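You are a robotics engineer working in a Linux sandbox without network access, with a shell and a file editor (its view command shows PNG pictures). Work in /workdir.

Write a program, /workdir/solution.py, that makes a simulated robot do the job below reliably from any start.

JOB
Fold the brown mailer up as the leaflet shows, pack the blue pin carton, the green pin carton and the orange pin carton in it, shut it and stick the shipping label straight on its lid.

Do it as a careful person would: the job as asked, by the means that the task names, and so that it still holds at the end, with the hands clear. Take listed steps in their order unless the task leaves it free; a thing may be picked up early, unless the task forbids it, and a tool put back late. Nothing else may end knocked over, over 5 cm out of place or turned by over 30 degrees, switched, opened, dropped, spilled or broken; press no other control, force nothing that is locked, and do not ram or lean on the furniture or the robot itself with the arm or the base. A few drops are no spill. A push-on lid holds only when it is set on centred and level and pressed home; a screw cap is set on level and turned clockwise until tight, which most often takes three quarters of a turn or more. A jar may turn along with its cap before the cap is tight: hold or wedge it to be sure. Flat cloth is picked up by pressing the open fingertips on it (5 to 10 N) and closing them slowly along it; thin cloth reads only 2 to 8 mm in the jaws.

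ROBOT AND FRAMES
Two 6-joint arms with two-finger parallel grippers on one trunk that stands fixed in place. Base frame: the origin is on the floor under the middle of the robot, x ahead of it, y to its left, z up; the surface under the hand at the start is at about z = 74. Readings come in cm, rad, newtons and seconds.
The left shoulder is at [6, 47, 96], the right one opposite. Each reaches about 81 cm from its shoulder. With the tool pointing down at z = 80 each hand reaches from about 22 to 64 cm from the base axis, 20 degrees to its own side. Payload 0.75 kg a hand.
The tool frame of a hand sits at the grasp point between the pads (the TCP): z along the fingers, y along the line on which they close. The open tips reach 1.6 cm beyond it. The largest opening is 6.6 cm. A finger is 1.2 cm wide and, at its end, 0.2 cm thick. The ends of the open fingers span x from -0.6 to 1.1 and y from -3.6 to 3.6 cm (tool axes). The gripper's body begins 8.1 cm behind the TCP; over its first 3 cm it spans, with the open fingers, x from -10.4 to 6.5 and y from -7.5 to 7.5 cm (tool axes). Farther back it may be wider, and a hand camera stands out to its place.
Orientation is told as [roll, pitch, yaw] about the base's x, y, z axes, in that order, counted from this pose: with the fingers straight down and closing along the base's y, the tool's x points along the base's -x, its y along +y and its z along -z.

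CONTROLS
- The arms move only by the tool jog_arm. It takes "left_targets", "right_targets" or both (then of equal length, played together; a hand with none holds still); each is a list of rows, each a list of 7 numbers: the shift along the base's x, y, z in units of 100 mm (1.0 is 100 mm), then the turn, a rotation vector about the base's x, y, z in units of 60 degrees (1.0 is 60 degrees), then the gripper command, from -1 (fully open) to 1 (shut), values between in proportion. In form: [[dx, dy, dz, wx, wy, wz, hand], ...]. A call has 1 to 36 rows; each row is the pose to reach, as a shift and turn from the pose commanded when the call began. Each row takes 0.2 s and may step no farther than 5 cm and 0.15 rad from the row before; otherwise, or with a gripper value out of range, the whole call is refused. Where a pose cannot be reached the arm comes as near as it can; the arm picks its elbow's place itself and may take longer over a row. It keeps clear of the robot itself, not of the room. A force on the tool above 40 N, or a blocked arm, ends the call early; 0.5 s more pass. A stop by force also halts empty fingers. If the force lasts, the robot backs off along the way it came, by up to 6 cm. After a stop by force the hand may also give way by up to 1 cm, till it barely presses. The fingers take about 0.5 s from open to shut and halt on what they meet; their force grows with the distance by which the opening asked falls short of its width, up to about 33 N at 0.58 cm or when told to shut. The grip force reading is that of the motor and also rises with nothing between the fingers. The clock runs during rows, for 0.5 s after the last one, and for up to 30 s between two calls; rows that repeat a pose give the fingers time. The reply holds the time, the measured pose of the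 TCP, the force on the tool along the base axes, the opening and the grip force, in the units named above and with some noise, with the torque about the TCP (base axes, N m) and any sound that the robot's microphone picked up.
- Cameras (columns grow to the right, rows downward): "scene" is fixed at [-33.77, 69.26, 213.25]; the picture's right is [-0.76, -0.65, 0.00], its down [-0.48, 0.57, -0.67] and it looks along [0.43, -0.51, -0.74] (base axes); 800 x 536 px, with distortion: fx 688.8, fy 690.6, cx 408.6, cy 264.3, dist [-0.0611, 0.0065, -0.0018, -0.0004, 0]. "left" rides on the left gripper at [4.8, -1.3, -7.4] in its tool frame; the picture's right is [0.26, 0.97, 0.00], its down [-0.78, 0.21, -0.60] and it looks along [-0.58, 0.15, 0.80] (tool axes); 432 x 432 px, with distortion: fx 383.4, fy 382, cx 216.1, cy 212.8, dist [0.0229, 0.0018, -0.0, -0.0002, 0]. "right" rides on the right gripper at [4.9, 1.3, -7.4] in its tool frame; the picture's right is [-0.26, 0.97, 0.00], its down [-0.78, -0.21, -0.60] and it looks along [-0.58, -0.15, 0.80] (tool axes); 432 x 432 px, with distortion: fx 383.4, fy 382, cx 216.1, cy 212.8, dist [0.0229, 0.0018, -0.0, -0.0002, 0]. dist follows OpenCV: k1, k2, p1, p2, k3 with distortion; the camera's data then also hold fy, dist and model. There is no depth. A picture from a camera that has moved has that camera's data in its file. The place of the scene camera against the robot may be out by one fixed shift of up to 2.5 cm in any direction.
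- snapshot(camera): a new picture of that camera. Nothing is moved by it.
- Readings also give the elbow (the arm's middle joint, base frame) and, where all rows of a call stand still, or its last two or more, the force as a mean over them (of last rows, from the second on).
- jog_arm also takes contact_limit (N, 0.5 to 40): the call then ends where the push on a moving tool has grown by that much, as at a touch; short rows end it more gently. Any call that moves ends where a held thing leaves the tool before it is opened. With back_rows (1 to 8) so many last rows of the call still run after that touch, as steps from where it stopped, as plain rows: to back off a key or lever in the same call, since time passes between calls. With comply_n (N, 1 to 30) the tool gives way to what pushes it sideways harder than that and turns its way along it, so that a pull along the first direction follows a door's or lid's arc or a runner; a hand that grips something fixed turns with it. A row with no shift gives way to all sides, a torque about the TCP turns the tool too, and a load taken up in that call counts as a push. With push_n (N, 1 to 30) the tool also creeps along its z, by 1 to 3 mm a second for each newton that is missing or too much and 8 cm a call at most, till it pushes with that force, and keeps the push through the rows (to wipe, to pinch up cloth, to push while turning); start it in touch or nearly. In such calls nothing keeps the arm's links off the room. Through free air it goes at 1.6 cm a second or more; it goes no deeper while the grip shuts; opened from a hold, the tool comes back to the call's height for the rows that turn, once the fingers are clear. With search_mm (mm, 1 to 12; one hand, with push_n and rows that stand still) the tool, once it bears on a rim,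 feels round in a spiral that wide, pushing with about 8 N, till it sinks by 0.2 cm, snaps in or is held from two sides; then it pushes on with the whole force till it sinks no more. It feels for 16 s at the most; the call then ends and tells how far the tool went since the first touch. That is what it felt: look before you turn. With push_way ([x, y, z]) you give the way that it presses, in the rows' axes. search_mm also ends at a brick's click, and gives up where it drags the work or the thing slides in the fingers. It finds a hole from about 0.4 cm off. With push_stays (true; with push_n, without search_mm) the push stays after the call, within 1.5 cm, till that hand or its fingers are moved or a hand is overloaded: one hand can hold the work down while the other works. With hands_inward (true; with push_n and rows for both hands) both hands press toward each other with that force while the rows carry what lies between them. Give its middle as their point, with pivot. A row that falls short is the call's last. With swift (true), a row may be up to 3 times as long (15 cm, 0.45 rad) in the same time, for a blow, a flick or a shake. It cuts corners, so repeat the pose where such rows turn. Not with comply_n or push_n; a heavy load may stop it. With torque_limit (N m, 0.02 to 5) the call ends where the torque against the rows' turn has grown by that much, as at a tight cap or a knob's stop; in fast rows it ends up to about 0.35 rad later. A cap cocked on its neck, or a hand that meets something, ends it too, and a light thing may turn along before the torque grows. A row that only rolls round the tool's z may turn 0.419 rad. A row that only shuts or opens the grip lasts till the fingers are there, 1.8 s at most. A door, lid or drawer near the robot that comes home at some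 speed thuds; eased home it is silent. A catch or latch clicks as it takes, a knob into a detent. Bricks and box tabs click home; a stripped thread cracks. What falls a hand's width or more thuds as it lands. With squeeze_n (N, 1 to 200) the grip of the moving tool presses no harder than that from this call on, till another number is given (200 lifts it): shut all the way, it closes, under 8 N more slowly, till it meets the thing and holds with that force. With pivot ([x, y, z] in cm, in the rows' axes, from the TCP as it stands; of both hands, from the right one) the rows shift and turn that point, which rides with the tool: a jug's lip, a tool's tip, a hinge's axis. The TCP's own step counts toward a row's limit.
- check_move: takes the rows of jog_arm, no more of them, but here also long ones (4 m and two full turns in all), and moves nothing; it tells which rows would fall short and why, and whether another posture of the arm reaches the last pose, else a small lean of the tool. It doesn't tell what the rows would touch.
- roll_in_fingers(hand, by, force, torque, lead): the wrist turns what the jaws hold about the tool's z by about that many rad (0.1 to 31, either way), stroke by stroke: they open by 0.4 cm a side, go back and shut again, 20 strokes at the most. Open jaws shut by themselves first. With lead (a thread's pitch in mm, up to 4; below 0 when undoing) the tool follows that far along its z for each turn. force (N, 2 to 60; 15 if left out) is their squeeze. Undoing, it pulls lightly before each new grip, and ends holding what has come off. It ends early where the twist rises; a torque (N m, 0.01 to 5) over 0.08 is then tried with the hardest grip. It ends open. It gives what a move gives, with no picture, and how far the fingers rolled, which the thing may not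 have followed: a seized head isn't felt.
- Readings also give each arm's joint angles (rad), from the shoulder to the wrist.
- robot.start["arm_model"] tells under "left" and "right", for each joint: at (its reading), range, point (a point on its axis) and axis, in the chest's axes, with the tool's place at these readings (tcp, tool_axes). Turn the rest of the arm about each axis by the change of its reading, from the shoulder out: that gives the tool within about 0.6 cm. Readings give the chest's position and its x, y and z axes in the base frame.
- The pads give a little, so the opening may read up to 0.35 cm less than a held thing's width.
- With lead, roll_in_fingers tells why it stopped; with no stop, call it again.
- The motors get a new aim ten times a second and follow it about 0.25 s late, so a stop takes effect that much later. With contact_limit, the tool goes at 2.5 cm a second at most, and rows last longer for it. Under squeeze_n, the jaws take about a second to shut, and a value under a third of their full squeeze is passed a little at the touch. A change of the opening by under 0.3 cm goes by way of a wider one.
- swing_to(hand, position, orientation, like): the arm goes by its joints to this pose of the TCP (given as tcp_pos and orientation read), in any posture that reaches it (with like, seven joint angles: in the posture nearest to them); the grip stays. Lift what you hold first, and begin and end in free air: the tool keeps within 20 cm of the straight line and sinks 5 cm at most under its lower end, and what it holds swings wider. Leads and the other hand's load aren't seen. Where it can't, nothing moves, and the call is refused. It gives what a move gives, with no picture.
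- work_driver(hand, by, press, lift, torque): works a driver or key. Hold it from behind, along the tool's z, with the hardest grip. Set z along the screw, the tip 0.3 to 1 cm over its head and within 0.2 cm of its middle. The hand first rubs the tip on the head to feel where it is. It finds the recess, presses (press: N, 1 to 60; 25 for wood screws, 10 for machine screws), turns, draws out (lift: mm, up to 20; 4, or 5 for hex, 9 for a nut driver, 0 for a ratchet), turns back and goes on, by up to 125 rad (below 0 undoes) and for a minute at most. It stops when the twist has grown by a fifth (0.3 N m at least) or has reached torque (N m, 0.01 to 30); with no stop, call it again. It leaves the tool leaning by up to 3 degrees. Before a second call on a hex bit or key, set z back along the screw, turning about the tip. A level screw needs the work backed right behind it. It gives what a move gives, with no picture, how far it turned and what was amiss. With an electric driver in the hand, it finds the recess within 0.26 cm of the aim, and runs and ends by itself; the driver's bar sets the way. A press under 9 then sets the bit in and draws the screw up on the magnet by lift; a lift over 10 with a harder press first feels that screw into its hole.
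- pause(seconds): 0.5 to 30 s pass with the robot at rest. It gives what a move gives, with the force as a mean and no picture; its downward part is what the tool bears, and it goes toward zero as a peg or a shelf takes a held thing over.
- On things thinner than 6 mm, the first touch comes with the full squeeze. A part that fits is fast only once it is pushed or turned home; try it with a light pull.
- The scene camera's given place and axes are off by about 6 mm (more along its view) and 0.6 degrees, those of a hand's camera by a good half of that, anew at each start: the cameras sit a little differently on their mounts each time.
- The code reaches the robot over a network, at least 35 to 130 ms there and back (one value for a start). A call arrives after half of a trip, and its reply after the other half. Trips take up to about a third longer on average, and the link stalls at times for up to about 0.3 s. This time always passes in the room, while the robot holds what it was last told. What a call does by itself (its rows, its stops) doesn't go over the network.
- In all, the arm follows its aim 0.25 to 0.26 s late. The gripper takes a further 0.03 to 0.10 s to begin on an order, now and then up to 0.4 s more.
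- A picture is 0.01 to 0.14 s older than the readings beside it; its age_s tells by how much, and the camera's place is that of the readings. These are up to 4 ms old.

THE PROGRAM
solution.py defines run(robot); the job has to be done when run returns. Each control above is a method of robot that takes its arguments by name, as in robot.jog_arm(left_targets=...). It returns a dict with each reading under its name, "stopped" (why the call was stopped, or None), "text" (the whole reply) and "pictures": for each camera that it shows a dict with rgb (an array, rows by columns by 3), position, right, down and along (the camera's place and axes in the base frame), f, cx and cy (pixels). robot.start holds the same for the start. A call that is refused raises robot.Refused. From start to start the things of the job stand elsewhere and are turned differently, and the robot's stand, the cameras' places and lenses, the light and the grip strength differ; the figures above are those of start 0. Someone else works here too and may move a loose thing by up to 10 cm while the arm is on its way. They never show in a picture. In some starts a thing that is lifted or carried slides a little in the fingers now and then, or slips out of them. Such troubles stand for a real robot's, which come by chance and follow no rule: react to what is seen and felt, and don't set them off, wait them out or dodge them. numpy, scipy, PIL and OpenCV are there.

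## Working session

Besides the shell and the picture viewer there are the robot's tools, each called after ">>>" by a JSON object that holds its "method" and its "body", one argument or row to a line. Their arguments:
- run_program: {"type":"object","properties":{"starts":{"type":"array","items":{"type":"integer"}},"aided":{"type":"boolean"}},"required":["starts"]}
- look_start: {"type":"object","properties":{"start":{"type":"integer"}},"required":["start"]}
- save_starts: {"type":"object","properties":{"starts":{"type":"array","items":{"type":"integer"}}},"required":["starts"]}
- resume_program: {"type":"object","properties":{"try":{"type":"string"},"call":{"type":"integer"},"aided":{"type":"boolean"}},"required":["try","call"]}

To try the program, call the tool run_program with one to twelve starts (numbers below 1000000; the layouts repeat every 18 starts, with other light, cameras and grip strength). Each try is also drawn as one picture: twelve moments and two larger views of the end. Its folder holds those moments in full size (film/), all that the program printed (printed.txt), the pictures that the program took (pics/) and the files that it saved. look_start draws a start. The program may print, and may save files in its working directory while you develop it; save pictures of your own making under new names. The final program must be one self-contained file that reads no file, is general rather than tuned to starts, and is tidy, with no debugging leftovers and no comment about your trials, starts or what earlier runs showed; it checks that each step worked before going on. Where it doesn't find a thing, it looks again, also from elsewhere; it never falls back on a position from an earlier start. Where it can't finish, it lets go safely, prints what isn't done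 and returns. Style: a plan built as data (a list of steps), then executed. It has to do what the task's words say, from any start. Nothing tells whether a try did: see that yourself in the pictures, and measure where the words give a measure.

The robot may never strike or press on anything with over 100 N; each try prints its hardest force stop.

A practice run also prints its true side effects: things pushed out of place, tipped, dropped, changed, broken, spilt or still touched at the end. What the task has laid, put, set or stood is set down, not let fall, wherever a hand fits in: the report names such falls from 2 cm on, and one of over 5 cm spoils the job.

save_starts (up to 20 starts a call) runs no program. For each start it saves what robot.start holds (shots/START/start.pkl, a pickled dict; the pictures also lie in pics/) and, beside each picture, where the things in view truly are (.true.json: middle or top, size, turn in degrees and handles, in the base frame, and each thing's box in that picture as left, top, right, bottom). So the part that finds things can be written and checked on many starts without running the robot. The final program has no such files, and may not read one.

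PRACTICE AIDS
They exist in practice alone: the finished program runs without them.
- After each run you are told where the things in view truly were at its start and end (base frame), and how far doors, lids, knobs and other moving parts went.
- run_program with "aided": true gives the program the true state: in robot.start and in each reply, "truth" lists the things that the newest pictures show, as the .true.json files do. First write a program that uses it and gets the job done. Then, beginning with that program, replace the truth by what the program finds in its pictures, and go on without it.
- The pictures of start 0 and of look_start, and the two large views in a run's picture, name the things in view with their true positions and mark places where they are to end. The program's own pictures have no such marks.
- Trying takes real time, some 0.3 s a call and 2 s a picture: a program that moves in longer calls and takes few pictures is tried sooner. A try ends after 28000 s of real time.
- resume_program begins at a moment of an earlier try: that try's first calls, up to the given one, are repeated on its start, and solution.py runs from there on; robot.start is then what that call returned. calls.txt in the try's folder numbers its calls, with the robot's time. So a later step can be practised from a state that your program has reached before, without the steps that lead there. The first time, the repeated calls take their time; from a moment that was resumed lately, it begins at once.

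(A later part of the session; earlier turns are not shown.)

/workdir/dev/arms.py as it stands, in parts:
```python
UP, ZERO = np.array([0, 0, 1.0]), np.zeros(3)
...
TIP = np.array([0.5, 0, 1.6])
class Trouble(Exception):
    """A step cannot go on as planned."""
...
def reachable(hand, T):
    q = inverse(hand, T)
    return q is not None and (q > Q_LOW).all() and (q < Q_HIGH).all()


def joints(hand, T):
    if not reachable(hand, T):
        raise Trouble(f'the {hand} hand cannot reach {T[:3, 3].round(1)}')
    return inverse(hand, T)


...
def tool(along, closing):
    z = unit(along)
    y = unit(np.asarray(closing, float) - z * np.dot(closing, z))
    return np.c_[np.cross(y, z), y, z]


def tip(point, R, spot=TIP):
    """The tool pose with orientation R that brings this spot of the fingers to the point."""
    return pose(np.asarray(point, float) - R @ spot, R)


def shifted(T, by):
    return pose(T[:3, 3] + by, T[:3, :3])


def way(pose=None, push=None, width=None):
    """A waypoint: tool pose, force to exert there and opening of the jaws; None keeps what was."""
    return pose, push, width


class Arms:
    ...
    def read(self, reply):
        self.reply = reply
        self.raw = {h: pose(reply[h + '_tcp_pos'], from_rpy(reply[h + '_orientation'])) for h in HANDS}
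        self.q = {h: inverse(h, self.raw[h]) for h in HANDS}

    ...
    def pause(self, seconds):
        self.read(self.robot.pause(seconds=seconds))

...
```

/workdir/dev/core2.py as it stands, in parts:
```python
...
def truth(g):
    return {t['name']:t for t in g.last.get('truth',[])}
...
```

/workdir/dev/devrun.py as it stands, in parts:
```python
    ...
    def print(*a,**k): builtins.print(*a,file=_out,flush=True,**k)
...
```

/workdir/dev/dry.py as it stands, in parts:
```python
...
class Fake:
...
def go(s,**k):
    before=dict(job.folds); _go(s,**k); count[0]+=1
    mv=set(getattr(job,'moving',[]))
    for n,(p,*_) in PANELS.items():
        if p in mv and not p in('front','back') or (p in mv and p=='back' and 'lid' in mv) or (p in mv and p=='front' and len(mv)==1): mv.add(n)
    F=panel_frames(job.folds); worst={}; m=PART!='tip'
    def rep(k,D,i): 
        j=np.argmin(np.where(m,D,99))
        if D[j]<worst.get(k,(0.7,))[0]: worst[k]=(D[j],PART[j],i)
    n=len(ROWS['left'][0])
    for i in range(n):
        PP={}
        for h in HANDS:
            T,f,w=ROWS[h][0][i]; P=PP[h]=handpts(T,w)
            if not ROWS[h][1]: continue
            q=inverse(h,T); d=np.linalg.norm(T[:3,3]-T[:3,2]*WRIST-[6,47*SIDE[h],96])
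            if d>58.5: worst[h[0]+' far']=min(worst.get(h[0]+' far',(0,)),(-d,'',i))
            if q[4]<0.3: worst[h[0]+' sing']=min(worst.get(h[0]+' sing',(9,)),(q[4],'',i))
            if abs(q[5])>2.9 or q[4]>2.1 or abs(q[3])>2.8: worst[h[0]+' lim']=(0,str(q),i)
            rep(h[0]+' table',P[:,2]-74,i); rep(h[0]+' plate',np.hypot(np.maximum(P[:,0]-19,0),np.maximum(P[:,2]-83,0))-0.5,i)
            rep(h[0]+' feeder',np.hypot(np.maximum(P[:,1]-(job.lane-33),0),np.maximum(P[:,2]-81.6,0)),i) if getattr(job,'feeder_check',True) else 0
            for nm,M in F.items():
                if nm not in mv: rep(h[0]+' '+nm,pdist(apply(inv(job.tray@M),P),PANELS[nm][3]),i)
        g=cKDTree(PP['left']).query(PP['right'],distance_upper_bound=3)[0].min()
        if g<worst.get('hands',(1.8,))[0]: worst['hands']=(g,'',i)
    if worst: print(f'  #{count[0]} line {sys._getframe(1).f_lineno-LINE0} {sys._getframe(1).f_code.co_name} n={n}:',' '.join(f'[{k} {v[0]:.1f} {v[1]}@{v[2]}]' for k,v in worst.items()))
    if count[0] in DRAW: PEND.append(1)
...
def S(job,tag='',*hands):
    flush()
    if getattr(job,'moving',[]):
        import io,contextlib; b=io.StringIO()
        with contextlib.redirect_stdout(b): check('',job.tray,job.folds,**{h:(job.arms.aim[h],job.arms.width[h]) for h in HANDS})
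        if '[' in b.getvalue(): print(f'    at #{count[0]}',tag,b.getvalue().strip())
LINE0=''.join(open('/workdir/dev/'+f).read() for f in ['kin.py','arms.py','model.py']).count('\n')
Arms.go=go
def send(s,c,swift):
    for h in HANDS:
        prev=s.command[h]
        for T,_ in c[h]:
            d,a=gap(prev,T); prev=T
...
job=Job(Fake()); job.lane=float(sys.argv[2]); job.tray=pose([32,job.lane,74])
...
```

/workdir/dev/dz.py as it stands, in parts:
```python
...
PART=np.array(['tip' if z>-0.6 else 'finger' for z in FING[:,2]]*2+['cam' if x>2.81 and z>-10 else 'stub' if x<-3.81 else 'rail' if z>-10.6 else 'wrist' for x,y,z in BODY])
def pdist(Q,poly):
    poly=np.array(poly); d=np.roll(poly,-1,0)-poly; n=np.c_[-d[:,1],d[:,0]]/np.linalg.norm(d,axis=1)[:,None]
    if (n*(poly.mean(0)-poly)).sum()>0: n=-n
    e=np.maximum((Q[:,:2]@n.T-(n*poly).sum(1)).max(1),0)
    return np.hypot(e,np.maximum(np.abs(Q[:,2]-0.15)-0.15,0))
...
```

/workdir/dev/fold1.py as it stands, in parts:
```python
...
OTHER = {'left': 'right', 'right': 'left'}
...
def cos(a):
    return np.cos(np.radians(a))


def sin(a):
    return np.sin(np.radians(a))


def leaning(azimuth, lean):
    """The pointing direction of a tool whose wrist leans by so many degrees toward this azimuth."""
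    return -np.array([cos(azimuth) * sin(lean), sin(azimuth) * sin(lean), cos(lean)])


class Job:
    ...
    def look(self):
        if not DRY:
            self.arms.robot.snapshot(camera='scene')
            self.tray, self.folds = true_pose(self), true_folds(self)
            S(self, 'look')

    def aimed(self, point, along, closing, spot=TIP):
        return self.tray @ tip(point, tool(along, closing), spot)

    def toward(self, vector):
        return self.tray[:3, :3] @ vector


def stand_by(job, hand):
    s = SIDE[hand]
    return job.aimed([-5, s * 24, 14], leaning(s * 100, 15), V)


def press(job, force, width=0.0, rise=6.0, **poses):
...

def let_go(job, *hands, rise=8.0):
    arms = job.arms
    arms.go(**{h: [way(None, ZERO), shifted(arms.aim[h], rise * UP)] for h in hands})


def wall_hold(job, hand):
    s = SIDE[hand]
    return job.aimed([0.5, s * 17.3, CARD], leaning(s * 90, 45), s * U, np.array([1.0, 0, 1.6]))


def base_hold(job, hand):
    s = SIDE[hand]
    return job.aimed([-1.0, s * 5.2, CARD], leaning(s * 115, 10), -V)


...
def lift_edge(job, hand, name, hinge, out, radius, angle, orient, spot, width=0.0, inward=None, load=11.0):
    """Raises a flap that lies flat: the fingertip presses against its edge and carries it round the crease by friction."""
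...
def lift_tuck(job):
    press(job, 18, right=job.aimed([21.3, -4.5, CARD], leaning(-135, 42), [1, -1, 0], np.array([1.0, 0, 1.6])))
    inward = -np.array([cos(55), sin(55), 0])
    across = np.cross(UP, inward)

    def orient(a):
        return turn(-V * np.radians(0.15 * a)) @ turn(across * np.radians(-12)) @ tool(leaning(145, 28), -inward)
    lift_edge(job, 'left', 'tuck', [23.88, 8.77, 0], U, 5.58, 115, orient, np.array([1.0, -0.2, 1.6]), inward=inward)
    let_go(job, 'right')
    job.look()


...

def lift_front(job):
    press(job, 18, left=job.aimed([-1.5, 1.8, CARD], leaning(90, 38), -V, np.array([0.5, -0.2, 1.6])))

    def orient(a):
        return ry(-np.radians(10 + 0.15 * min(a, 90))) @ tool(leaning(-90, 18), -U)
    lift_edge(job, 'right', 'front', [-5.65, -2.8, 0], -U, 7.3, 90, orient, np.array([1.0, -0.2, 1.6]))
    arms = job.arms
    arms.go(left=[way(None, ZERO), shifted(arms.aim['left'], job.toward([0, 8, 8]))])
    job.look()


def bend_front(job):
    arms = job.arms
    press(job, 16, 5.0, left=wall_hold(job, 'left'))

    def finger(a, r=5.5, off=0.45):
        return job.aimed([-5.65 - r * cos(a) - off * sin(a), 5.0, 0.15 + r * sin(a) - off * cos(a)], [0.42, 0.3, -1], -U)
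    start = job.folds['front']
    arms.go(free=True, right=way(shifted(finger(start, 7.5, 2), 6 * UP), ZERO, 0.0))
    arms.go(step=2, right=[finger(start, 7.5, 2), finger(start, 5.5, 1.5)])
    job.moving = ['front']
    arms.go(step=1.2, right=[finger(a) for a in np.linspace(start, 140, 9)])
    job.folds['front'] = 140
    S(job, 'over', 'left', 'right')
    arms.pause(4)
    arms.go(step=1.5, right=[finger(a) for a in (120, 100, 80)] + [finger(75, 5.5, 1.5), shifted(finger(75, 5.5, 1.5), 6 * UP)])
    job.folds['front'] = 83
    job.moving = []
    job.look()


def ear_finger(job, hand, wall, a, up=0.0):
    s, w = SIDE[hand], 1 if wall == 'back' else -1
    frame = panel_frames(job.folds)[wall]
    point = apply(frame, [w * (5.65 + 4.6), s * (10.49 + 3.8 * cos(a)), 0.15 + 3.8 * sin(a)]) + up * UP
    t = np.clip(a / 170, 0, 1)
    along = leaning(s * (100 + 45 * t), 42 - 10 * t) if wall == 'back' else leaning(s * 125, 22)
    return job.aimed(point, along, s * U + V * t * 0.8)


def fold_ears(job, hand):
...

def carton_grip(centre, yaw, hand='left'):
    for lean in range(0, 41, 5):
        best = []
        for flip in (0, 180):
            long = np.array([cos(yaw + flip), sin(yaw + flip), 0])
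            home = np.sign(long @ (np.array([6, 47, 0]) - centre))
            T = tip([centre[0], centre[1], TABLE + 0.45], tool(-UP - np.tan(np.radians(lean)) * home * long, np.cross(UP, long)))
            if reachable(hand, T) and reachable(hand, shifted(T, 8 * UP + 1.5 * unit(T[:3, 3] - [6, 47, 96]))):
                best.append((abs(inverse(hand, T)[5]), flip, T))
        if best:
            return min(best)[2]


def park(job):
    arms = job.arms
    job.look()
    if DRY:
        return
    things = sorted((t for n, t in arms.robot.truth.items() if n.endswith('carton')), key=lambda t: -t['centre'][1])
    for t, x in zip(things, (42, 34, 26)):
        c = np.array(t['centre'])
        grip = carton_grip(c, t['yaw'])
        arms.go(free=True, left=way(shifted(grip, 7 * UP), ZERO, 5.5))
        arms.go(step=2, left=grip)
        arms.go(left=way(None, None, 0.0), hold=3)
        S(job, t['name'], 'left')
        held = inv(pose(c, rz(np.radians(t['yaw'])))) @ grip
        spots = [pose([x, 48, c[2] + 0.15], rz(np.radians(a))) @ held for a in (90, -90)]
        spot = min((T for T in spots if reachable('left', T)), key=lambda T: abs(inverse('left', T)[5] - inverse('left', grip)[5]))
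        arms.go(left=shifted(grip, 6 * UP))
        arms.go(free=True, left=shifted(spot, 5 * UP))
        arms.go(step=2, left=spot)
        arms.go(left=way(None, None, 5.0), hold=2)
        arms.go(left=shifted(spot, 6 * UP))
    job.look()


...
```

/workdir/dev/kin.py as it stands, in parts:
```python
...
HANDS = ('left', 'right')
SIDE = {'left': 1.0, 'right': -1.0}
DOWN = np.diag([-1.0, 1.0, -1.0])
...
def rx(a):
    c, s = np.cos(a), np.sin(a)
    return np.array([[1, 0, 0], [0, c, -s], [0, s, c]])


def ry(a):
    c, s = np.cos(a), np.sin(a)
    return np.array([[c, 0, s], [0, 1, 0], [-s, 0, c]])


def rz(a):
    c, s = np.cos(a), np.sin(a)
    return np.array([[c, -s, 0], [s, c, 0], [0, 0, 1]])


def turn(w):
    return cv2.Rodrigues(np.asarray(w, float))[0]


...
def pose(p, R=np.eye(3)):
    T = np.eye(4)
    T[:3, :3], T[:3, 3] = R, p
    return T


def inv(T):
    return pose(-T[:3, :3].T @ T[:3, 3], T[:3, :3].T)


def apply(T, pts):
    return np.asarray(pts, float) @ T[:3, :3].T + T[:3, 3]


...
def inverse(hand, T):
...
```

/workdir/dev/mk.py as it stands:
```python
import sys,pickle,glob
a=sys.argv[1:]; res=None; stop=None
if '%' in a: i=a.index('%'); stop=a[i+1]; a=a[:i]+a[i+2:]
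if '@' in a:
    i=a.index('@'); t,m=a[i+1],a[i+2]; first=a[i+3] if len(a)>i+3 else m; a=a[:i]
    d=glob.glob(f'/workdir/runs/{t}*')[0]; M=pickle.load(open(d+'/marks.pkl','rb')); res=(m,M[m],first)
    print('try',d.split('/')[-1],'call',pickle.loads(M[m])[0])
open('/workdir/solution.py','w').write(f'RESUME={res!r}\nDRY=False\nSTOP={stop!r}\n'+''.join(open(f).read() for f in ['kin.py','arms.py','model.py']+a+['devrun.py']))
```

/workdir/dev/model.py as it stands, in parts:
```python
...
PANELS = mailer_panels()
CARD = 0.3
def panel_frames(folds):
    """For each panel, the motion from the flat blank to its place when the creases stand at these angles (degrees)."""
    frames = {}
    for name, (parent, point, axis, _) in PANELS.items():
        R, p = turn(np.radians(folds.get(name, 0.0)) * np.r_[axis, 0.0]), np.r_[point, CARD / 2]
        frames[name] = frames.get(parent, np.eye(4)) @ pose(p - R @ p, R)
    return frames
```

```bash
cd /workdir/dev; python3 - <<'E'
s=open('dry.py').read()
s=s.replace("Arms.go=go","Arms.go=go\ndef joints(h,T):\n    q=inverse(h,T)\n    if q is None: raise Trouble(f'{h} {T[:3,3]} unreachable')\n    return q")
open('dry.py','w').write(s)
s=open('fold1.py').read()
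s=s.replace("leaning(-135, 42), [1, -1, 0]","leaning(-135, 33), [-1, 1, 0]")
open('fold1.py','w').write(s)
E
python3 dry.py fold1.py 3 2>&1 | tail -60
```

```text
  #34 line 49 press n=3: [l lim 0.0 [0.69 0.75 1.63 1.08 0.57 2.95]@2]
  #35 line 51 press n=2: [l lim 0.0 [0.69 0.77 1.63 1.09 0.56 2.93]@1]
  #36 line 52 press n=2: [l lim 0.0 [0.69 0.77 1.63 1.09 0.56 2.93]@1]
  #38 line 108 lift_edge n=3: [r plate 0.2 rail@2]
  #39 line 110 lift_edge n=2: [r plate 0.1 rail@1]
  #40 line 114 lift_edge n=4: [l lim 0.0 [0.69 0.77 1.63 1.09 0.56 2.93]@3] [r plate 0.4 rail@0]
  #42 line 125 lift_edge n=15: [l lim 0.0 [0.69 0.77 1.63 1.09 0.56 2.93]@14]
    at #42 up l d=46 q3=63 q4=32 q5=168 [front:rail 0.4] [left front ear:rail 0.6] | r d=48 q3=-21 q4=31 q5=-17 | gap 3.2
  #43 line 128 lift_edge n=7: [l lim 0.0 [0.69 0.77 1.63 1.09 0.56 2.93]@6]
  #44 line 187 lift_front n=7: [l lim 0.0 [0.54 0.47 1.85 0.98 0.69 2.94]@6]
== bend_front () 85 # 44
  #50 line 199 bend_front n=5: [r plate 0.7 rail@2] [r front 0.0 finger@4]
== fold_ears ('right',) 106 # 52
    at #60 right front ear l d=40 q3=74 q4=44 q5=-134 | r d=46 q3=1 q4=30 q5=2 [front:finger 0.0] [right front ear:finger 0.0] | gap 18.4
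  #63 line 231 fold_ears n=24: [r right wing 0.0 rail@21] [r sing 0.2 @16] [r lid 0.0 finger@23] [r tuck 0.0 stub@23]
    at #63 right back ear l d=40 q3=74 q4=44 q5=-134 | r d=50 q3=-15 q4=27 q5=10 [back:finger 0.3] [lid:finger 0.0] [tuck:stub 0.0] [right back ear:finger 0.1] [right wing:rail 0.0] | gap 19.0
  #64 line 235 fold_ears n=8: [r right wing 0.0 rail@0] [r sing 0.3 @3]
== fold_ears ('left',) 138 # 64
  #72 line 231 fold_ears n=21: [l sing 0.3 @4]
    at #72 left front ear l d=41 q3=5 q4=24 q5=-7 [front:finger 0.0] [left front ear:finger 0.0] | r d=42 q3=76 q4=41 q5=-127 | gap 18.4
  #75 line 231 fold_ears n=24: [l left wing 0.0 rail@21] [l sing 0.2 @18] [l lid 0.0 finger@23] [l tuck 0.0 stub@23]
    at #75 left back ear l d=46 q3=-12 q4=19 q5=4 [back:finger 0.3] [lid:finger 0.0] [tuck:stub 0.0] [left back ear:finger 0.1] [left wing:rail 0.0] | r d=42 q3=76 q4=41 q5=-127 | gap 19.0
  #76 line 235 fold_ears n=8: [l sing 0.2 @2] [l left wing 0.0 rail@0]
== roll_side ('left',) 170 # 76
  #81 line 51 press n=2: [r right front ear 0.6 rail@1]
  #82 line 52 press n=2: [r right front ear 0.6 rail@0]
  #86 line 114 lift_edge n=4: [r right front ear 0.6 rail@0]
  #88 line 125 lift_edge n=16: [r right front ear 0.6 rail@0] [l lim 0.0 [ 0.56  0.36  1.95  0.46  0.55 -2.92]@15]
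    at #88 up l d=39 q3=27 q4=32 q5=-167 | r d=54 q3=3 q4=52 q5=-131 [right front ear:rail 0.6] | gap 12.7
  #89 line 128 lift_edge n=7: [l lim 0.0 [ 0.56  0.36  1.95  0.46  0.55 -2.92]@1] [r right front ear 0.6 rail@0]
  #90 line 258 roll_side n=10: [l lim 0.0 [0.27 0.26 2.17 0.66 0.53 2.91]@5] [l left inner 0.0 finger@9]
  #91 line 261 roll_side n=9: [l lim 0.0 [ 0.54  0.35  2.    0.48  0.49 -2.97]@6]
    at #91 outer l d=39 q3=22 q4=30 q5=-162 | r d=54 q3=3 q4=52 q5=-131 [right front ear:rail 0.6] | gap 12.5
    at #92 outer l d=46 q3=5 q4=40 q5=-136 | r d=54 q3=3 q4=52 q5=-131 [right front ear:rail 0.6] | gap 4.7
    at #93 opened l d=48 q3=-9 q4=55 q5=-128 | r d=54 q3=3 q4=52 q5=-131 [right front ear:rail 0.6] | gap 2.9
  #94 line 269 roll_side n=5: [hands 0.6 @4]
    at #94 down l d=48 q3=-10 q4=48 q5=-126 | r d=54 q3=3 q4=52 q5=-131 [right front ear:rail 0.6] | gap 0.6
  #95 line 272 roll_side n=8: [hands 1.0 @0] [l left front ear 0.0 finger@4]
    at #95 squeezed l d=46 q3=-10 q4=46 q5=-127 [left front ear:finger 0.0] [left outer:finger 0.0] [left top:finger 0.0] [left inner:finger 0.0] | r d=54 q3=3 q4=52 q5=-131 [right front ear:rail 0.6] | gap 2.3
== roll_side ('right',) 212 # 97
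  #98 line 58 let_go n=6: [r right front ear 0.6 rail@0]
  #102 line 51 press n=2: [l left top 0.3 rail@1] [l left front ear 0.6 rail@1] [l left outer 0.4 rail@1] [l left inner 0.6 rail@1]
  #103 line 52 press n=2: [l left front ear 0.6 rail@0] [l left outer 0.4 rail@0] [l left top 0.3 rail@0] [l left inner 0.6 rail@0]
  #105 line 108 lift_edge n=3: [r feeder 0.2 rail@2]
  #106 line 110 lift_edge n=2: [r feeder 0.0 rail@0]
  #107 line 114 lift_edge n=4: [l left front ear 0.6 rail@0] [l left outer 0.4 rail@0] [l left top 0.3 rail@0] [l left inner 0.6 rail@0] [r feeder 0.0 rail@0]
  #108 line 116 lift_edge n=1: [r feeder 0.0 rail@0]
  #109 line 125 lift_edge n=16: [l left front ear 0.6 rail@0] [l left outer 0.4 rail@0] [l left top 0.3 rail@0] [l left inner 0.6 rail@0] [r feeder 0.3 rail@0]
    at #109 up l d=49 q3=5 q4=44 q5=-137 [left front ear:rail 0.6] [left outer:rail 0.4] [left top:rail 0.3] [left inner:rail 0.6] | r d=42 q3=21 q4=33 q5=-156 | gap 12.7
  #110 line 128 lift_edge n=7: [l left front ear 0.6 rail@0] [l left outer 0.4 rail@0] [l left top 0.3 rail@0] [l left inner 0.6 rail@0]
  #111 line 258 roll_side n=10: [r lim 0.0 [0.55 0.47 2.01 0.66 0.38 3.14]@9] [r feeder 0.3 rail@9] [r right inner 0.0 finger@9]
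  #112 line 261 roll_side n=9: [r lim 0.0 [ 0.61  0.46  1.94  0.52  0.42 -2.94]@2]
    at #112 outer l d=49 q3=5 q4=44 q5=-137 [left front ear:rail 0.6] [left outer:rail 0.4] [left top:rail 0.3] [left inner:rail 0.6] | r d=42 q3=16 q4=32 q5=-150 | gap 12.5
    at #113 outer l d=49 q3=5 q4=44 q5=-137 [left front ear:rail 0.6] [left outer:rail 0.4] [left top:rail 0.3] [left inner:rail 0.6] | r d=51 q3=2 q4=46 q5=-130 | gap 4.7
    at #114 opened l d=49 q3=5 q4=44 q5=-137 [left front ear:rail 0.6] [left outer:rail 0.4] [left top:rail 0.3] [left inner:rail 0.6] | r d=53 q3=-9 q4=63 q5=-124 | gap 2.9
  #115 line 269 roll_side n=5: [hands 0.6 @4]
    at #115 down l d=49 q3=5 q4=44 q5=-137 [left front ear:rail 0.6] [left outer:rail 0.4] [left top:rail 0.3] [left inner:rail 0.6] | r d=52 q3=-9 q4=56 q5=-123 | gap 0.6
  #116 line 272 roll_side n=8: [hands 1.0 @0] [r right front ear 0.0 finger@4]
    at #116 squeezed l d=49 q3=5 q4=44 q5=-137 [left front ear:rail 0.6] [left outer:rail 0.4] [left top:rail 0.3] [left inner:rail 0.6] | r d=51 q3=-10 q4=53 q5=-124 [right front ear:finger 0.0] [right outer:finger 0.0] [right top:finger 0.0] [right inner:finger 0.0] | gap 2.3
end 255.7
```

```bash
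cd /workdir/dev; python3 - <<'E'
s=open('fold1.py').read()
a=s.index('def lift_front'); b=s.index('def carton_grip')
s=s[:a]+'''def lift_front(job):
    press(job, 18, right=job.aimed([-1.2, -1.8, CARD], leaning(-88, 40), -V - 0.25 * U, np.array([0.5, 0.2, 1.6])))

    def orient(a):
        return ry(-np.radians(8 + 0.15 * min(a, 90))) @ tool(leaning(90, 15), U)
    lift_edge(job, 'left', 'front', [-5.65, 2.8, 0], -U, 7.3, 90, orient, np.array([1.0, -1.5, 1.6]), width=3.0)
    arms = job.arms
    arms.go(right=[way(None, ZERO), shifted(arms.aim['right'], job.toward([0, -8, 8]))])
    job.look()


def bend_front(job):
    arms = job.arms
    press(job, 16, 5.0, right=wall_hold(job, 'right'))

    def finger(a, r=5.5, off=0.45):
        return job.aimed([-5.65 - r * cos(a) - off * sin(a), -5.0, 0.15 + r * sin(a) - off * cos(a)], [0.36, -0.25, -1], U)
    start = job.folds['front']
    arms.go(free=True, left=way(shifted(finger(start, 7.5, 2), 6 * UP), ZERO, 0.0))
    job.moving = ['front']
    arms.go(step=2, left=[finger(start, 7.5, 2), finger(start, 5.5, 1.5)])
    arms.go(step=1.2, left=[finger(a) for a in np.linspace(start, 140, 9)])
    job.folds['front'] = 140
    S(job, 'over', 'left', 'right')
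    arms.pause(4)
    arms.go(step=1.5, left=[finger(a) for a in (120, 100, 80)] + [finger(75, 5.5, 1.5), shifted(finger(75, 5.5, 1.5), 6 * UP)])
    job.folds['front'] = 83
    job.moving = []
    job.look()


def ear_finger(job, hand, wall, a, up=0.0):
    s, w = SIDE[hand], 1 if wall == 'back' else -1
    frame = panel_frames(job.folds)[wall]
    point = apply(frame, [w * (5.65 + 4.6), s * (10.49 + 4.0 * cos(a) + 0.6 * sin(a)), 0.15 + 4.0 * sin(a) - 0.6 * cos(a)]) + up * UP
    t = np.clip(a / 120, 0, 1)
    along = leaning(s * (95 + 22 * t), 48) if wall == 'back' else leaning(s * 95, 22)
    return job.aimed(point, along, np.cross(UP, along) if wall == 'back' else s * U)


def fold_ears(job, hand):
    arms, s = job.arms, SIDE[hand]
    for wall in ('back', 'front'):
        name = f'{hand} {wall} ear'
        start = ear_finger(job, hand, wall, -15)
        outside = shifted(start, job.toward([0, s * 4, 2.5]))
        arms.go(free=True, **{hand: [way(shifted(outside, job.toward([-3, s * 3, 4])), ZERO, 0.0), outside]})
        arms.go(step=2, **{hand: start})
        job.moving = [name]
        arms.go(step=1.3, **{hand: [ear_finger(job, hand, wall, a) for a in np.linspace(5, 165, 9)]})
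        job.folds[name] = 160
        S(job, name, hand)
        arms.pause(2)
        arms.go(step=1.5, **{hand: [ear_finger(job, hand, wall, 130), ear_finger(job, hand, wall, 100, 1)]})
        job.folds[name] = 88
        job.moving = []
        arms.go(**{hand: shifted(arms.aim[hand], job.toward([0, s * 6, 5]))})
        S(job, 'off', hand)
    job.look()


def hold_base(job, hand):
    arms = job.arms
    let_go(job, *[h for h in HANDS if arms.push[h].any()])
    arms.go(free=True, **{h: stand_by(job, h) for h in HANDS})
    arms.go(free=True, **{hand: way(shifted(base_hold(job, hand), job.toward([-5, SIDE[hand] * 14, 13])), ZERO, 0.0)})
    press(job, 18, rise=11, **{hand: base_hold(job, hand)})


def roll_side(job, hand):
    arms, s, holder = job.arms, SIDE[hand], OTHER[hand]

    def orient(a):
        return rx(-s * np.radians(7 + 0.1 * min(a, 90))) @ tool(leaning(180, 0.1 * a), V)
    arms.go(free=True, **{hand: stand_by(job, hand)})
    lift_edge(job, hand, hand + ' inner', [-0.5, s * 18.6, 0], s * V, 7.37, 100, orient, np.array([0.5, s * 2.0, 1.6]), width=4.0)
    job.look()

    def finger(outer, inner, r, tilt, width=0.0, off=0.4):
        flap = outer + inner
        point = [-1.5, s * (10.82 + 7.75 * cos(outer) + r * cos(flap) + off * sin(flap)), 0.15 + 7.75 * sin(outer) + r * sin(flap) - off * cos(flap)]
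        R = rx(-s * np.radians(tilt)) @ tool(leaning(180, min(4 + 0.5 * outer, 22)), V)
        return way(job.tray @ tip(point, R, TIP - [0, s * width / 2, 0]), None, width)
    start = job.folds[hand + ' inner'] + job.folds.get(hand + ' top', 0)
    job.moving = [hand + ' inner', hand + ' outer', hand + ' top']
    arms.go(step=2.5, **{hand: [finger(0, start, 11, 22, off=2), finger(0, start, 7.5, 22, off=2), finger(0, start, 4.5, 22, off=1.5)]})
    for stage in ([finger(0, 80, 4.5, 20), finger(15, 85, 4.6, 16), finger(30, 85, 4.6, 12)], [finger(a, 85, 4.8, 8) for a in (45, 60, 75, 90)]):
        arms.go(step=1.2, **{hand: stage})
        S(job, 'outer', hand)
    job.folds.update({hand + ' outer': 90, hand + ' inner': 85})
    arms.go(step=1.2, **{hand: [finger(90, 85, 5, 0, 0.0), finger(90, 85, 5.2, 0, 3.3), finger(90, 85, 5.2, 0, 6.6)]})
    S(job, 'opened', hand)

    def jaws(z, width, v):
        return way(job.aimed([-1.5, s * v, z], leaning(180, 22), V), None, width)
    arms.go(step=1.2, **{hand: jaws(3.5, 6.6, 8.7)})
    job.folds[hand + ' inner'] = 135
    S(job, 'down', hand)
    arms.go(step=0.4, hold=3, **{hand: jaws(3.0, 0.0, 10.47)})
    job.folds.update({hand + ' top': 90, hand + ' inner': 90})
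    S(job, 'squeezed', hand)
    arms.go(hold=1, **{hand: jaws(3.0, 3.0, 10.47)})
    arms.go(**{hand: jaws(11, 3.0, 10.47)})
    job.moving = []
    job.look()


'''+s[b:]
s=s.replace("leaning(s * 115, 10), -V)","leaning(s * 115, 5), -V)").replace("[-1.0, s * 5.2, CARD]","[-1.0, s * 6.0, CARD]")
s=s[:s.index('PLAN =')]+"""PLAN = [(park,), (place_blank,), (lift_tuck,), (raise_back,), (lift_front,), (bend_front,), (fold_ears, 'left'), (hold_base, 'left'), (fold_ears, 'right'), (roll_side, 'right'), (hold_base, 'right'), (roll_side, 'left')]
"""
s=s.replace("def let_go(job, *hands, rise=8.0)","def let_go(job, *hands, rise=11.0)")
open('fold1.py','w').write(s)
s=open('dry.py').read()
s=s.replace("job.lane-33","job.lane-35").replace("if not ROWS[h][1]: continue","if not ROWS[h][1] or all(np.allclose(r[0],T) for r in ROWS[h][0]) and n>1: continue").replace("if '[' in b.getvalue()","if '[' in b.getvalue() and len(sys.argv)>3")
open('dry.py','w').write(s)
E
python3 dry.py fold1.py 3 2>&1 | tail -60
```

```text
== park () 0 # 0
== place_blank () 0 # 0
== lift_tuck () 9 # 6
  #16 line 125 lift_edge n=19: [l sing 0.1 @18]
  #17 line 128 lift_edge n=7: [l sing 0.1 @0]
== raise_back () 29 # 18
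  #19 line 155 raise_back n=11: [l sing 0.3 @0]
  #28 line 166 raise_back n=10: [l sing 0.3 @9]
  #29 line 170 raise_back n=12: [l far -58.8 @11]
  #31 line 174 raise_back n=6: [l far -59.2 @2]
== lift_front () 65 # 32
  #40 line 114 lift_edge n=4: [hands 0.9 @3]
  #41 line 116 lift_edge n=1: [hands 0.9 @0]
  #42 line 125 lift_edge n=15: [hands 1.3 @0]
== bend_front () 86 # 44
== fold_ears ('left',) 103 # 52
  #54 line 227 fold_ears n=3: [l left back ear 0.6 finger@2]
  #55 line 229 fold_ears n=18: [l left wing 0.0 rail@14]
  #56 line 233 fold_ears n=4: [l left wing 0.0 rail@0]
  #59 line 227 fold_ears n=3: [l left front ear 0.6 finger@2]
  #60 line 229 fold_ears n=18: [l front 0.2 finger@17]
== hold_base ('left',) 127 # 62
== fold_ears ('right',) 140 # 69
  #71 line 227 fold_ears n=3: [r right back ear 0.6 finger@2]
  #72 line 229 fold_ears n=18: [r right wing 0.0 rail@14] [r sing 0.3 @16]
  #73 line 233 fold_ears n=4: [r sing 0.3 @0] [r right wing 0.0 rail@0]
  #76 line 227 fold_ears n=3: [r right front ear 0.6 finger@2]
  #77 line 229 fold_ears n=18: [r front 0.2 finger@17]
== roll_side ('right',) 164 # 79
  #92 line 275 roll_side n=5: [hands 0.6 @4]
  #93 line 278 roll_side n=8: [hands 0.9 @0] [r right front ear 0.0 finger@4]
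== hold_base ('right',) 194 # 95
== roll_side ('left',) 208 # 102
  #115 line 275 roll_side n=5: [hands 0.6 @4]
  #116 line 278 roll_side n=8: [hands 0.9 @0] [l left front ear 0.0 finger@4]
end 236.50000000000003
```

```bash
cd /workdir/dev; cat > t2.py <<'E'
import sys; sys.argv=['', 'fold1.py','3']
exec(open('dry.py').read().split('job=Job(Fake())')[0])
folds={'back':86,'front':86,'tuck':5}; F=panel_frames(folds); m=PART!='tip'
for a in (-15,30,70,100,130,165):
    res=[]
    point=apply(F['back'],[5.65+4.6,10.49+4.0*cos(a)+0.6*sin(a),0.15+4.0*sin(a)-0.6*cos(a)])
    for az in range(80,191,10):
      for lean in range(25,66,5):
        for roll in range(-90,91,15):
            z=leaning(az,lean); R=tool(z,np.cross(UP,z))@rz(np.radians(roll)); T=tip(point,R)
            qs=[inverse('left',pose([43,y,74])@T) for y in (3,-3,-10)]
            if any(q is None or q[4]<0.35 or abs(q[5])>2.9 for q in qs): continue
            P=handpts(T,0)[m][::2]
            c=min([pdist(apply(inv(F[n]),P),PANELS[n][3]).min() for n in('lid','tuck','left wing','front','left front ear')]+[P[:,2].min()-0.3])
            res.append((round(c,1),az,lean,roll))
    print(a,[tuple(map(float,r)) for r in sorted(res)[::-1][:9]])
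E
python3 t2.py
```

```text
-15 [(2.8, 80.0, 60.0, 15.0), (2.7, 80.0, 60.0, 0.0), (2.6, 90.0, 60.0, 15.0), (2.6, 80.0, 60.0, 30.0), (2.5, 120.0, 65.0, 0.0), (2.5, 110.0, 65.0, 0.0), (2.5, 100.0, 65.0, 0.0), (2.5, 90.0, 65.0, 0.0), (2.5, 90.0, 65.0, -45.0)]
30 [(3.3, 120.0, 60.0, -15.0), (3.3, 120.0, 60.0, -30.0), (3.3, 110.0, 60.0, -15.0), (3.2, 110.0, 60.0, -30.0), (3.1, 120.0, 55.0, -15.0), (3.0, 130.0, 60.0, -15.0), (3.0, 130.0, 60.0, -30.0), (3.0, 120.0, 60.0, 45.0), (3.0, 120.0, 60.0, 0.0)]
70 [(3.5, 110.0, 55.0, 90.0), (3.4, 110.0, 60.0, -30.0), (3.3, 110.0, 60.0, -45.0), (3.2, 110.0, 55.0, -60.0), (3.1, 110.0, 60.0, -15.0), (3.0, 110.0, 60.0, -60.0), (3.0, 110.0, 55.0, -30.0), (3.0, 110.0, 55.0, -45.0), (3.0, 110.0, 50.0, 90.0)]
100 [(2.7, 180.0, 25.0, -30.0), (2.7, 160.0, 30.0, -45.0), (2.6, 170.0, 30.0, -30.0), (2.6, 160.0, 30.0, -30.0), (2.6, 110.0, 60.0, -15.0), (2.5, 170.0, 25.0, -45.0), (2.5, 110.0, 65.0, -15.0), (2.5, 110.0, 55.0, -90.0), (2.4, 190.0, 30.0, -15.0)]
130 [(2.4, 170.0, 30.0, -45.0), (2.3, 180.0, 30.0, -30.0), (2.3, 160.0, 30.0, -45.0), (2.1, 190.0, 30.0, -30.0), (2.1, 180.0, 30.0, -45.0), (2.1, 160.0, 30.0, -60.0), (2.0, 180.0, 30.0, 45.0), (1.9, 180.0, 30.0, 90.0), (1.9, 170.0, 30.0, -60.0)]
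165 [(1.3, 160.0, 35.0, -60.0), (1.2, 180.0, 35.0, 45.0), (1.2, 180.0, 35.0, -45.0), (1.1, 170.0, 35.0, 30.0), (1.1, 170.0, 35.0, -45.0), (1.1, 170.0, 30.0, -45.0), (1.1, 160.0, 35.0, -45.0), (0.9, 190.0, 35.0, -30.0), (0.9, 180.0, 35.0, -30.0)]
```

```bash
cd /workdir/dev; python3 - <<'E'
s=open('fold1.py').read()
s=s.replace('''    t = np.clip(a / 120, 0, 1)
    along = leaning(s * (95 + 22 * t), 48) if wall == 'back' else leaning(s * 95, 22)
    return job.aimed(point, along, np.cross(UP, along) if wall == 'back' else s * U)
''','''    if wall == 'front':
        return job.aimed(point, leaning(s * 90, 20), s * U)
    azimuth, lean, roll = (np.interp(a, (0, 50, 100, 150), k) for k in ((95, 110, 145, 170), (50, 44, 31, 32), (-15, -30, -45, -45)))
    along = leaning(s * azimuth, lean)
    return job.aimed(point, along, turn(along * np.radians(s * roll)) @ np.cross(UP, along))
''')
s=s.replace("turn(-V * np.radians(0.15 * a)) @ turn(across * np.radians(-12)) @ tool(leaning(145, 28), -inward)","turn(across * np.radians(-12)) @ tool(leaning(145, 28 - 0.08 * a), -inward)")
s=s.replace("[-1.2, -1.8, CARD], leaning(-88, 40)","[-1.2, -2.2, CARD], leaning(-88, 41)").replace("leaning(90, 15), U)","leaning(90, 19), U)")
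s=s.replace("    arms.go(step=1.2, **{hand: jaws(3.5, 6.6, 8.7)})","    let_go(job, holder, rise=10)\n    arms.go(free=True, **{holder: shifted(arms.aim[holder], job.toward([-4, -s * 10, 2]))})\n    arms.go(step=1.2, **{hand: jaws(3.5, 6.6, 8.7)})")
open('fold1.py','w').write(s)
E
python3 dry.py fold1.py 3 2>&1 | tail -60; echo; python3 dry.py fold1.py 10 2>&1 | tail -60
```

```text
== park () 0 # 0
== place_blank () 0 # 0
== lift_tuck () 9 # 6
== raise_back () 29 # 18
  #28 line 166 raise_back n=10: [l sing 0.3 @9]
  #29 line 170 raise_back n=12: [l far -58.8 @11]
  #31 line 174 raise_back n=6: [l far -59.2 @2]
== lift_front () 64 # 32
  #44 line 187 lift_front n=7: [r lim 0.0 [ 0.63  0.57  1.7   1.01  0.7  -2.93]@6]
== bend_front () 85 # 44
== fold_ears ('left',) 103 # 52
  #54 line 229 fold_ears n=3: [l left back ear 0.6 finger@2]
  #55 line 231 fold_ears n=21: [l sing 0.1 @11]
  #56 line 235 fold_ears n=5: [l sing 0.3 @4]
  #57 line 238 fold_ears n=3: [l sing 0.3 @0]
  #59 line 229 fold_ears n=3: [l left front ear 0.5 finger@2]
  #60 line 231 fold_ears n=18: [l front 0.3 finger@17]
== hold_base ('left',) 128 # 62
== fold_ears ('right',) 141 # 69
  #71 line 229 fold_ears n=3: [r right back ear 0.6 finger@2]
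  #72 line 231 fold_ears n=21: [r sing 0.2 @10] [hands 1.3 @20]
  #76 line 229 fold_ears n=3: [r right front ear 0.5 finger@2]
  #77 line 231 fold_ears n=18: [r front 0.3 finger@17]
== roll_side ('right',) 167 # 79
  #92 line 58 let_go n=6: [hands 0.7 @5]
  #95 line 282 roll_side n=8: [r right front ear 0.0 finger@4]
== hold_base ('right',) 200 # 97
Traceback (most recent call last):
  File "/workdir/dev/dry.py", line 70, in <module>
    print('==',p[0].__name__,p[1:],round(clock[0]),'#',count[0]); p[0](job,*p[1:])
                                                                  ~~~~^^^^^^^^^^^^
  File "<string>", line 530, in hold_base
  File "<string>", line 343, in let_go
  File "/workdir/dev/dry.py", line 17, in go
    before=dict(job.folds); _go(s,**k); count[0]+=1
                            ~~~^^^^^^^
  File "<string>", line 192, in go
ValueError: max() iterable argument is empty

== park () 0 # 0
== place_blank () 0 # 0
== lift_tuck () 9 # 6
  #7 line 48 press n=4: [r far -58.5 @3]
  #8 line 49 press n=3: [r far -58.5 @2]
  #9 line 51 press n=2: [r far -58.5 @1]
  #18 line 58 let_go n=7: [r far -59.0 @6]
== raise_back () 29 # 18
  #28 line 166 raise_back n=10: [l sing 0.2 @9]
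== lift_front () 65 # 32
  #38 line 108 lift_edge n=3: [l sing 0.3 @2]
  #39 line 110 lift_edge n=2: [l sing 0.2 @1]
  #40 line 114 lift_edge n=4: [l sing 0.3 @0]
  #41 line 116 lift_edge n=1: [l sing 0.3 @0]
  #42 line 125 lift_edge n=15: [l sing 0.3 @0]
== bend_front () 85 # 44
== fold_ears ('left',) 103 # 52
  #54 line 229 fold_ears n=3: [l left back ear 0.6 finger@2]
  #55 line 231 fold_ears n=21: [l sing 0.1 @13]
  #56 line 235 fold_ears n=5: [l sing 0.2 @4]
  #57 line 238 fold_ears n=3: [l sing 0.2 @0]
  #59 line 229 fold_ears n=3: [l left front ear 0.5 finger@2]
  #60 line 231 fold_ears n=18: [l front 0.3 finger@17]
== hold_base ('left',) 128 # 62
== fold_ears ('right',) 141 # 69
  #71 line 229 fold_ears n=3: [r right back ear 0.6 finger@2]
  #72 line 231 fold_ears n=21: [r sing 0.2 @9] [hands 1.3 @20]
  #76 line 229 fold_ears n=3: [r right front ear 0.5 finger@2]
  #77 line 231 fold_ears n=18: [r front 0.3 finger@17]
== roll_side ('right',) 167 # 79
  #91 line 272 roll_side n=6: [r far -58.6 @1]
  #92 line 58 let_go n=6: [hands 0.7 @5]
  #95 line 282 roll_side n=8: [r right front ear 0.0 finger@4]
== hold_base ('right',) 200 # 97
Traceback (most recent call last):
  File "/workdir/dev/dry.py", line 70, in <module>
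    print('==',p[0].__name__,p[1:],round(clock[0]),'#',count[0]); p[0](job,*p[1:])
                                                                  ~~~~^^^^^^^^^^^^
  File "<string>", line 530, in hold_base
  File "<string>", line 343, in let_go
  File "/workdir/dev/dry.py", line 17, in go
    before=dict(job.folds); _go(s,**k); count[0]+=1
                            ~~~^^^^^^^
  File "<string>", line 192, in go
ValueError: max() iterable argument is empty
```

```bash
cd /workdir/dev; python3 - <<'E'
s=open('fold1.py').read()
s=s.replace("np.interp(a, (0, 50, 100, 150), k) for k in ((95, 110, 145, 170), (50, 44, 31, 32), (-15, -30, -45, -45))","np.interp(a, (10, 50, 95, 150), k) for k in ((95, 105, 150, 182), (48, 36, 24, 31), (-15, -30, -45, -40))")
s=s.replace("    arms = job.arms\n    arms.go(**{h: [way(None, ZERO), shifted(arms.aim[h], rise * UP)] for h in hands})","    arms = job.arms\n    if hands:\n        arms.go(**{h: [way(None, ZERO), shifted(arms.aim[h], rise * UP)] for h in hands})")
s=s.replace("-V - 0.25 * U","-V - 0.4 * U")
s=s.replace("    let_go(job, holder, rise=10)\n","    arms.go(**{holder: [way(None, ZERO), shifted(arms.aim[holder], 4 * UP), shifted(arms.aim[holder], job.toward([0, -s * 2, 9]))]})\n")
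open('fold1.py','w').write(s)
E
python3 dry.py fold1.py 3 2>&1 | tail -32; python3 mk.py fold1.py % lift_front
```

```text
== park () 0 # 0
== place_blank () 0 # 0
== lift_tuck () 9 # 6
== raise_back () 29 # 18
  #28 line 167 raise_back n=10: [l sing 0.3 @9]
  #29 line 171 raise_back n=12: [l far -58.8 @11]
  #31 line 175 raise_back n=6: [l far -59.2 @2]
== lift_front () 64 # 32
== bend_front () 85 # 44
== fold_ears ('left',) 102 # 52
  #54 line 230 fold_ears n=3: [l left back ear 0.6 finger@2]
  #59 line 230 fold_ears n=3: [l left front ear 0.5 finger@2]
  #60 line 232 fold_ears n=18: [l front 0.3 finger@17]
== hold_base ('left',) 128 # 62
== fold_ears ('right',) 141 # 69
  #71 line 230 fold_ears n=3: [r right back ear 0.6 finger@2]
  #72 line 232 fold_ears n=23: [hands 0.2 @22]
  #73 line 236 fold_ears n=5: [hands 1.5 @0]
  #76 line 230 fold_ears n=3: [r right front ear 0.5 finger@2]
  #77 line 232 fold_ears n=18: [r front 0.3 finger@17]
== roll_side ('right',) 168 # 79
  #92 line 278 roll_side n=7: [hands 1.0 @4]
  #95 line 283 roll_side n=8: [r right front ear 0.0 finger@4]
== hold_base ('right',) 200 # 97
== roll_side ('left',) 213 # 103
  #116 line 278 roll_side n=7: [hands 1.0 @4]
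  #119 line 283 roll_side n=8: [l left front ear 0.0 finger@4]
end 244.2500000000001
```

>>> {"method": "run_program", "body": {
  "starts": [7],
  "aided": true
}}

```text
start 7: the program ran to its end; ended at 31 s after 22 calls; force stops 0; side effects: green pin carton was let fall 4 cm into its place; picture: runs/012_start7/film.png
truly, at the start (base frame, cm): brown mailer middle [34.5, -1.0, 74.1], turned -88.0 degrees; blue pin carton middle [51.0, 28.6, 74.8], turned -180.0 degrees; brown mailer inside top [34.9, -1.0, 74.3], turned -88.0 degrees; green pin carton middle [52.8, 21.8, 74.8], turned -9.0 degrees; orange pin carton middle [55.2, 35.8, 74.8], turned -17.0 degrees; shipping label middle [43.1, -52.7, 81.5], turned -108.0 degrees; brown mailer right outer wall middle [35.1, -15.5, 74.1], turned to -0.0 degrees (shut 90.0, open 0.0); brown mailer left inner wall middle [33.7, 21.4, 74.1], turned to 0.0 degrees (shut 90.0, open 0.0); brown mailer right front ear middle [25.8, -14.4, 74.1], turned to -0.0 degrees (shut 90.0, open 0.0); brown mailer left wall top middle [33.8, 17.5, 74.1], turned to 0.0 degrees (shut 90.0, open 0.0); brown mailer right wall top middle [35.2, -19.5, 74.1], turned to 0.0 degrees (shut 90.0, open 0.0); brown mailer front wall middle [25.2, -1.4, 74.1], turned to -0.0 degrees (shut 90.0, open 0.0); brown mailer right back ear middle [44.2, -13.7, 74.1], turned to 0.0 degrees (shut 90.0, open 0.0); brown mailer left outer wall middle [34.0, 13.5, 74.1], turned to -0.0 degrees (shut 90.0, open 0.0); brown mailer back wall middle [43.8, -0.7, 74.1], turned to -0.0 degrees (shut 90.0, open 0.0); brown mailer left back ear middle [43.2, 12.3, 74.1], turned to 0.0 degrees (shut 90.0, open 0.0)
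truly, at the end (base frame, cm): brown mailer middle [34.5, -1.0, 74.1], turned -88.0 degrees; blue pin carton middle [34.4, 47.6, 74.8], turned -90.0 degrees; brown mailer inside top [34.9, -1.0, 74.3], turned -88.0 degrees; green pin carton middle [52.5, 23.0, 74.8], turned -13.0 degrees; orange pin carton middle [42.4, 48.2, 74.8], turned -90.0 degrees; shipping label middle [43.1, -52.7, 81.5], turned -108.0 degrees; brown mailer left lid wing middle [52.4, 12.1, 74.1], turned to 0.0 degrees (shut 90.0, open 0.0); brown mailer left back ear middle [43.2, 12.3, 74.1], turned to 0.0 degrees (shut 90.0, open 0.0); brown mailer left inner wall middle [33.7, 21.4, 74.1], turned to 0.0 degrees (shut 90.0, open 0.0); brown mailer left wall top middle [33.8, 17.5, 74.1], turned to 0.0 degrees (shut 90.0, open 0.0); brown mailer left outer wall middle [34.0, 13.5, 74.1], turned to -0.0 degrees (shut 90.0, open 0.0); brown mailer lid middle [53.0, -0.3, 74.1], turned to -0.0 degrees (shut 90.0, open 0.0); brown mailer right outer wall middle [35.1, -15.5, 74.1], turned to -0.0 degrees (shut 90.0, open 0.0); brown mailer back wall middle [43.8, -0.7, 74.1], turned to -0.0 degrees (shut 90.0, open 0.0); brown mailer right front ear middle [25.8, -14.4, 74.1], turned to -0.0 degrees (shut 90.0, open 0.0); brown mailer right wall top middle [35.2, -19.5, 74.1], turned to 0.0 degrees (shut 90.0, open 0.0)
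truly, parts that move: brown mailer right outer wall turns from 90 (shut) to 0 (open) degrees: -0 at the start, -0 to -0 on the way, -0 at the end; brown mailer left inner wall turns from 90 (shut) to 0 (open) degrees: 0 at the start, 0 to 0 on the way, 0 at the end; brown mailer right front ear turns from 90 (shut) to 0 (open) degrees: -0 at the start, -0 to -0 on the way, -0 at the end; brown mailer left wall top turns from 90 (shut) to 0 (open) degrees: 0 at the start, 0 to 0 on the way, 0 at the end; brown mailer right wall top turns from 90 (shut) to 0 (open) degrees: 0 at the start, 0 to 0 on the way, 0 at the end; brown mailer front wall turns from 90 (shut) to 0 (open) degrees: -0 at the start, -0 to -0 on the way, -0 at the end; brown mailer right back ear turns from 90 (shut) to 0 (open) degrees: 0 at the start, 0 to 0 on the way, 0 at the end; brown mailer left outer wall turns from 90 (shut) to 0 (open) degrees: -0 at the start, -0 to -0 on the way, -0 at the end
```

```bash
cd /workdir; cat $(ls -d runs/* | tail -1)/out.txt
```

```text
== park call 0 t 0.0
[1] look | [34.5, -1.0, 74.1] y2 t0 
[4] orange pin carton l: e[-0.01 -0.05 -0.14] F[-4.  1. -1.] w2.96 | [34.5, -1.0, 74.1] y2 t0 
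[12] blue pin carton l: e[ 0.11  0.02 -0.03] F[ 4. -2.  0.] w2.96 | [34.5, -1.0, 74.1] y2 t0 
[20] green pin carton l: e[-0.08  0.03 -0.04] F[-5.  3.  1.] w2.96 | [34.5, -1.0, 74.1] y2 t0 
   ! 22 ['stopped in row 3 (left hand): the held thing left the tool; the commanded pose is now the measured one']
Traceback (most recent call last):
  File "solution.py", line 661, in run
    p[0](job,*p[1:])
    ~~~~^^^^^^^^^^^^
  File "solution.py", line 610, in park
    arms.go(free=True, left=shifted(spot, 5 * UP))
    ~~~~~~~^^^^^^^^^^^^^^^^^^^^^^^^^^^^^^^^^^^^^^^
  File "solution.py", line 208, in go
    self.send({h: commands[h][first:first + 36] for h in HANDS}, free)
    ~~~~~~~~~^^^^^^^^^^^^^^^^^^^^^^^^^^^^^^^^^^^^^^^^^^^^^^^^^^^^^^^^^
  File "solution.py", line 243, in send
    raise Trouble(f'the arms were stopped: {self.reply["stopped"]}')
<run_path>.Trouble: the arms were stopped: stopped in row 3 (left hand): the held thing left the tool; the commanded pose is now the measured one
```

```bash
cd /workdir/dev; python3 - <<'E'
s=open('fold1.py').read()
a=s.index("    things = sorted("); b=s.index("PLAN =")
s=s[:a]+'''    for x in (42, 34, 26):
        for attempt in range(3):
            job.look()
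            things = sorted((t for n, t in arms.robot.truth.items() if n.endswith('carton') and t['centre'][1] < 42), key=lambda t: -t['centre'][1])
            if not things:
                return
            t = things[0]
            c = np.array(t['centre'])
            grip = carton_grip(c, t['yaw'])
            arms.go(free=True, left=way(shifted(grip, 5 * UP), ZERO, 5.5))
            arms.go(step=2, left=[grip, way(None, None, 0.0)], hold=3)
            S(job, t['name'], 'left')
            held = inv(pose(c, rz(np.radians(t['yaw'])))) @ grip
            spots = [pose([x, 48, c[2] + 0.15], rz(np.radians(a))) @ held for a in (90, -90)]
            spot = min((T for T in spots if reachable('left', T)), key=lambda T: abs(inverse('left', T)[5] - inverse('left', grip)[5]))
            try:
                arms.go(left=[shifted(grip, 2.8 * UP), shifted(spot, 2.8 * UP), shifted(spot, UP), spot], hold=1)
            except Trouble:
                arms.go(left=way(shifted(arms.aim['left'], 6 * UP), None, 5.5))
                arms.go(free=True, left=pose([35, 45, 90], DOWN))
                continue
            arms.go(left=[way(None, None, 5.0), way(), shifted(spot, 6 * UP)])
            break


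'''+s[b:]
open('fold1.py','w').write(s)
E
python3 mk.py fold1.py % lift_front
```

```text
(no output)
```

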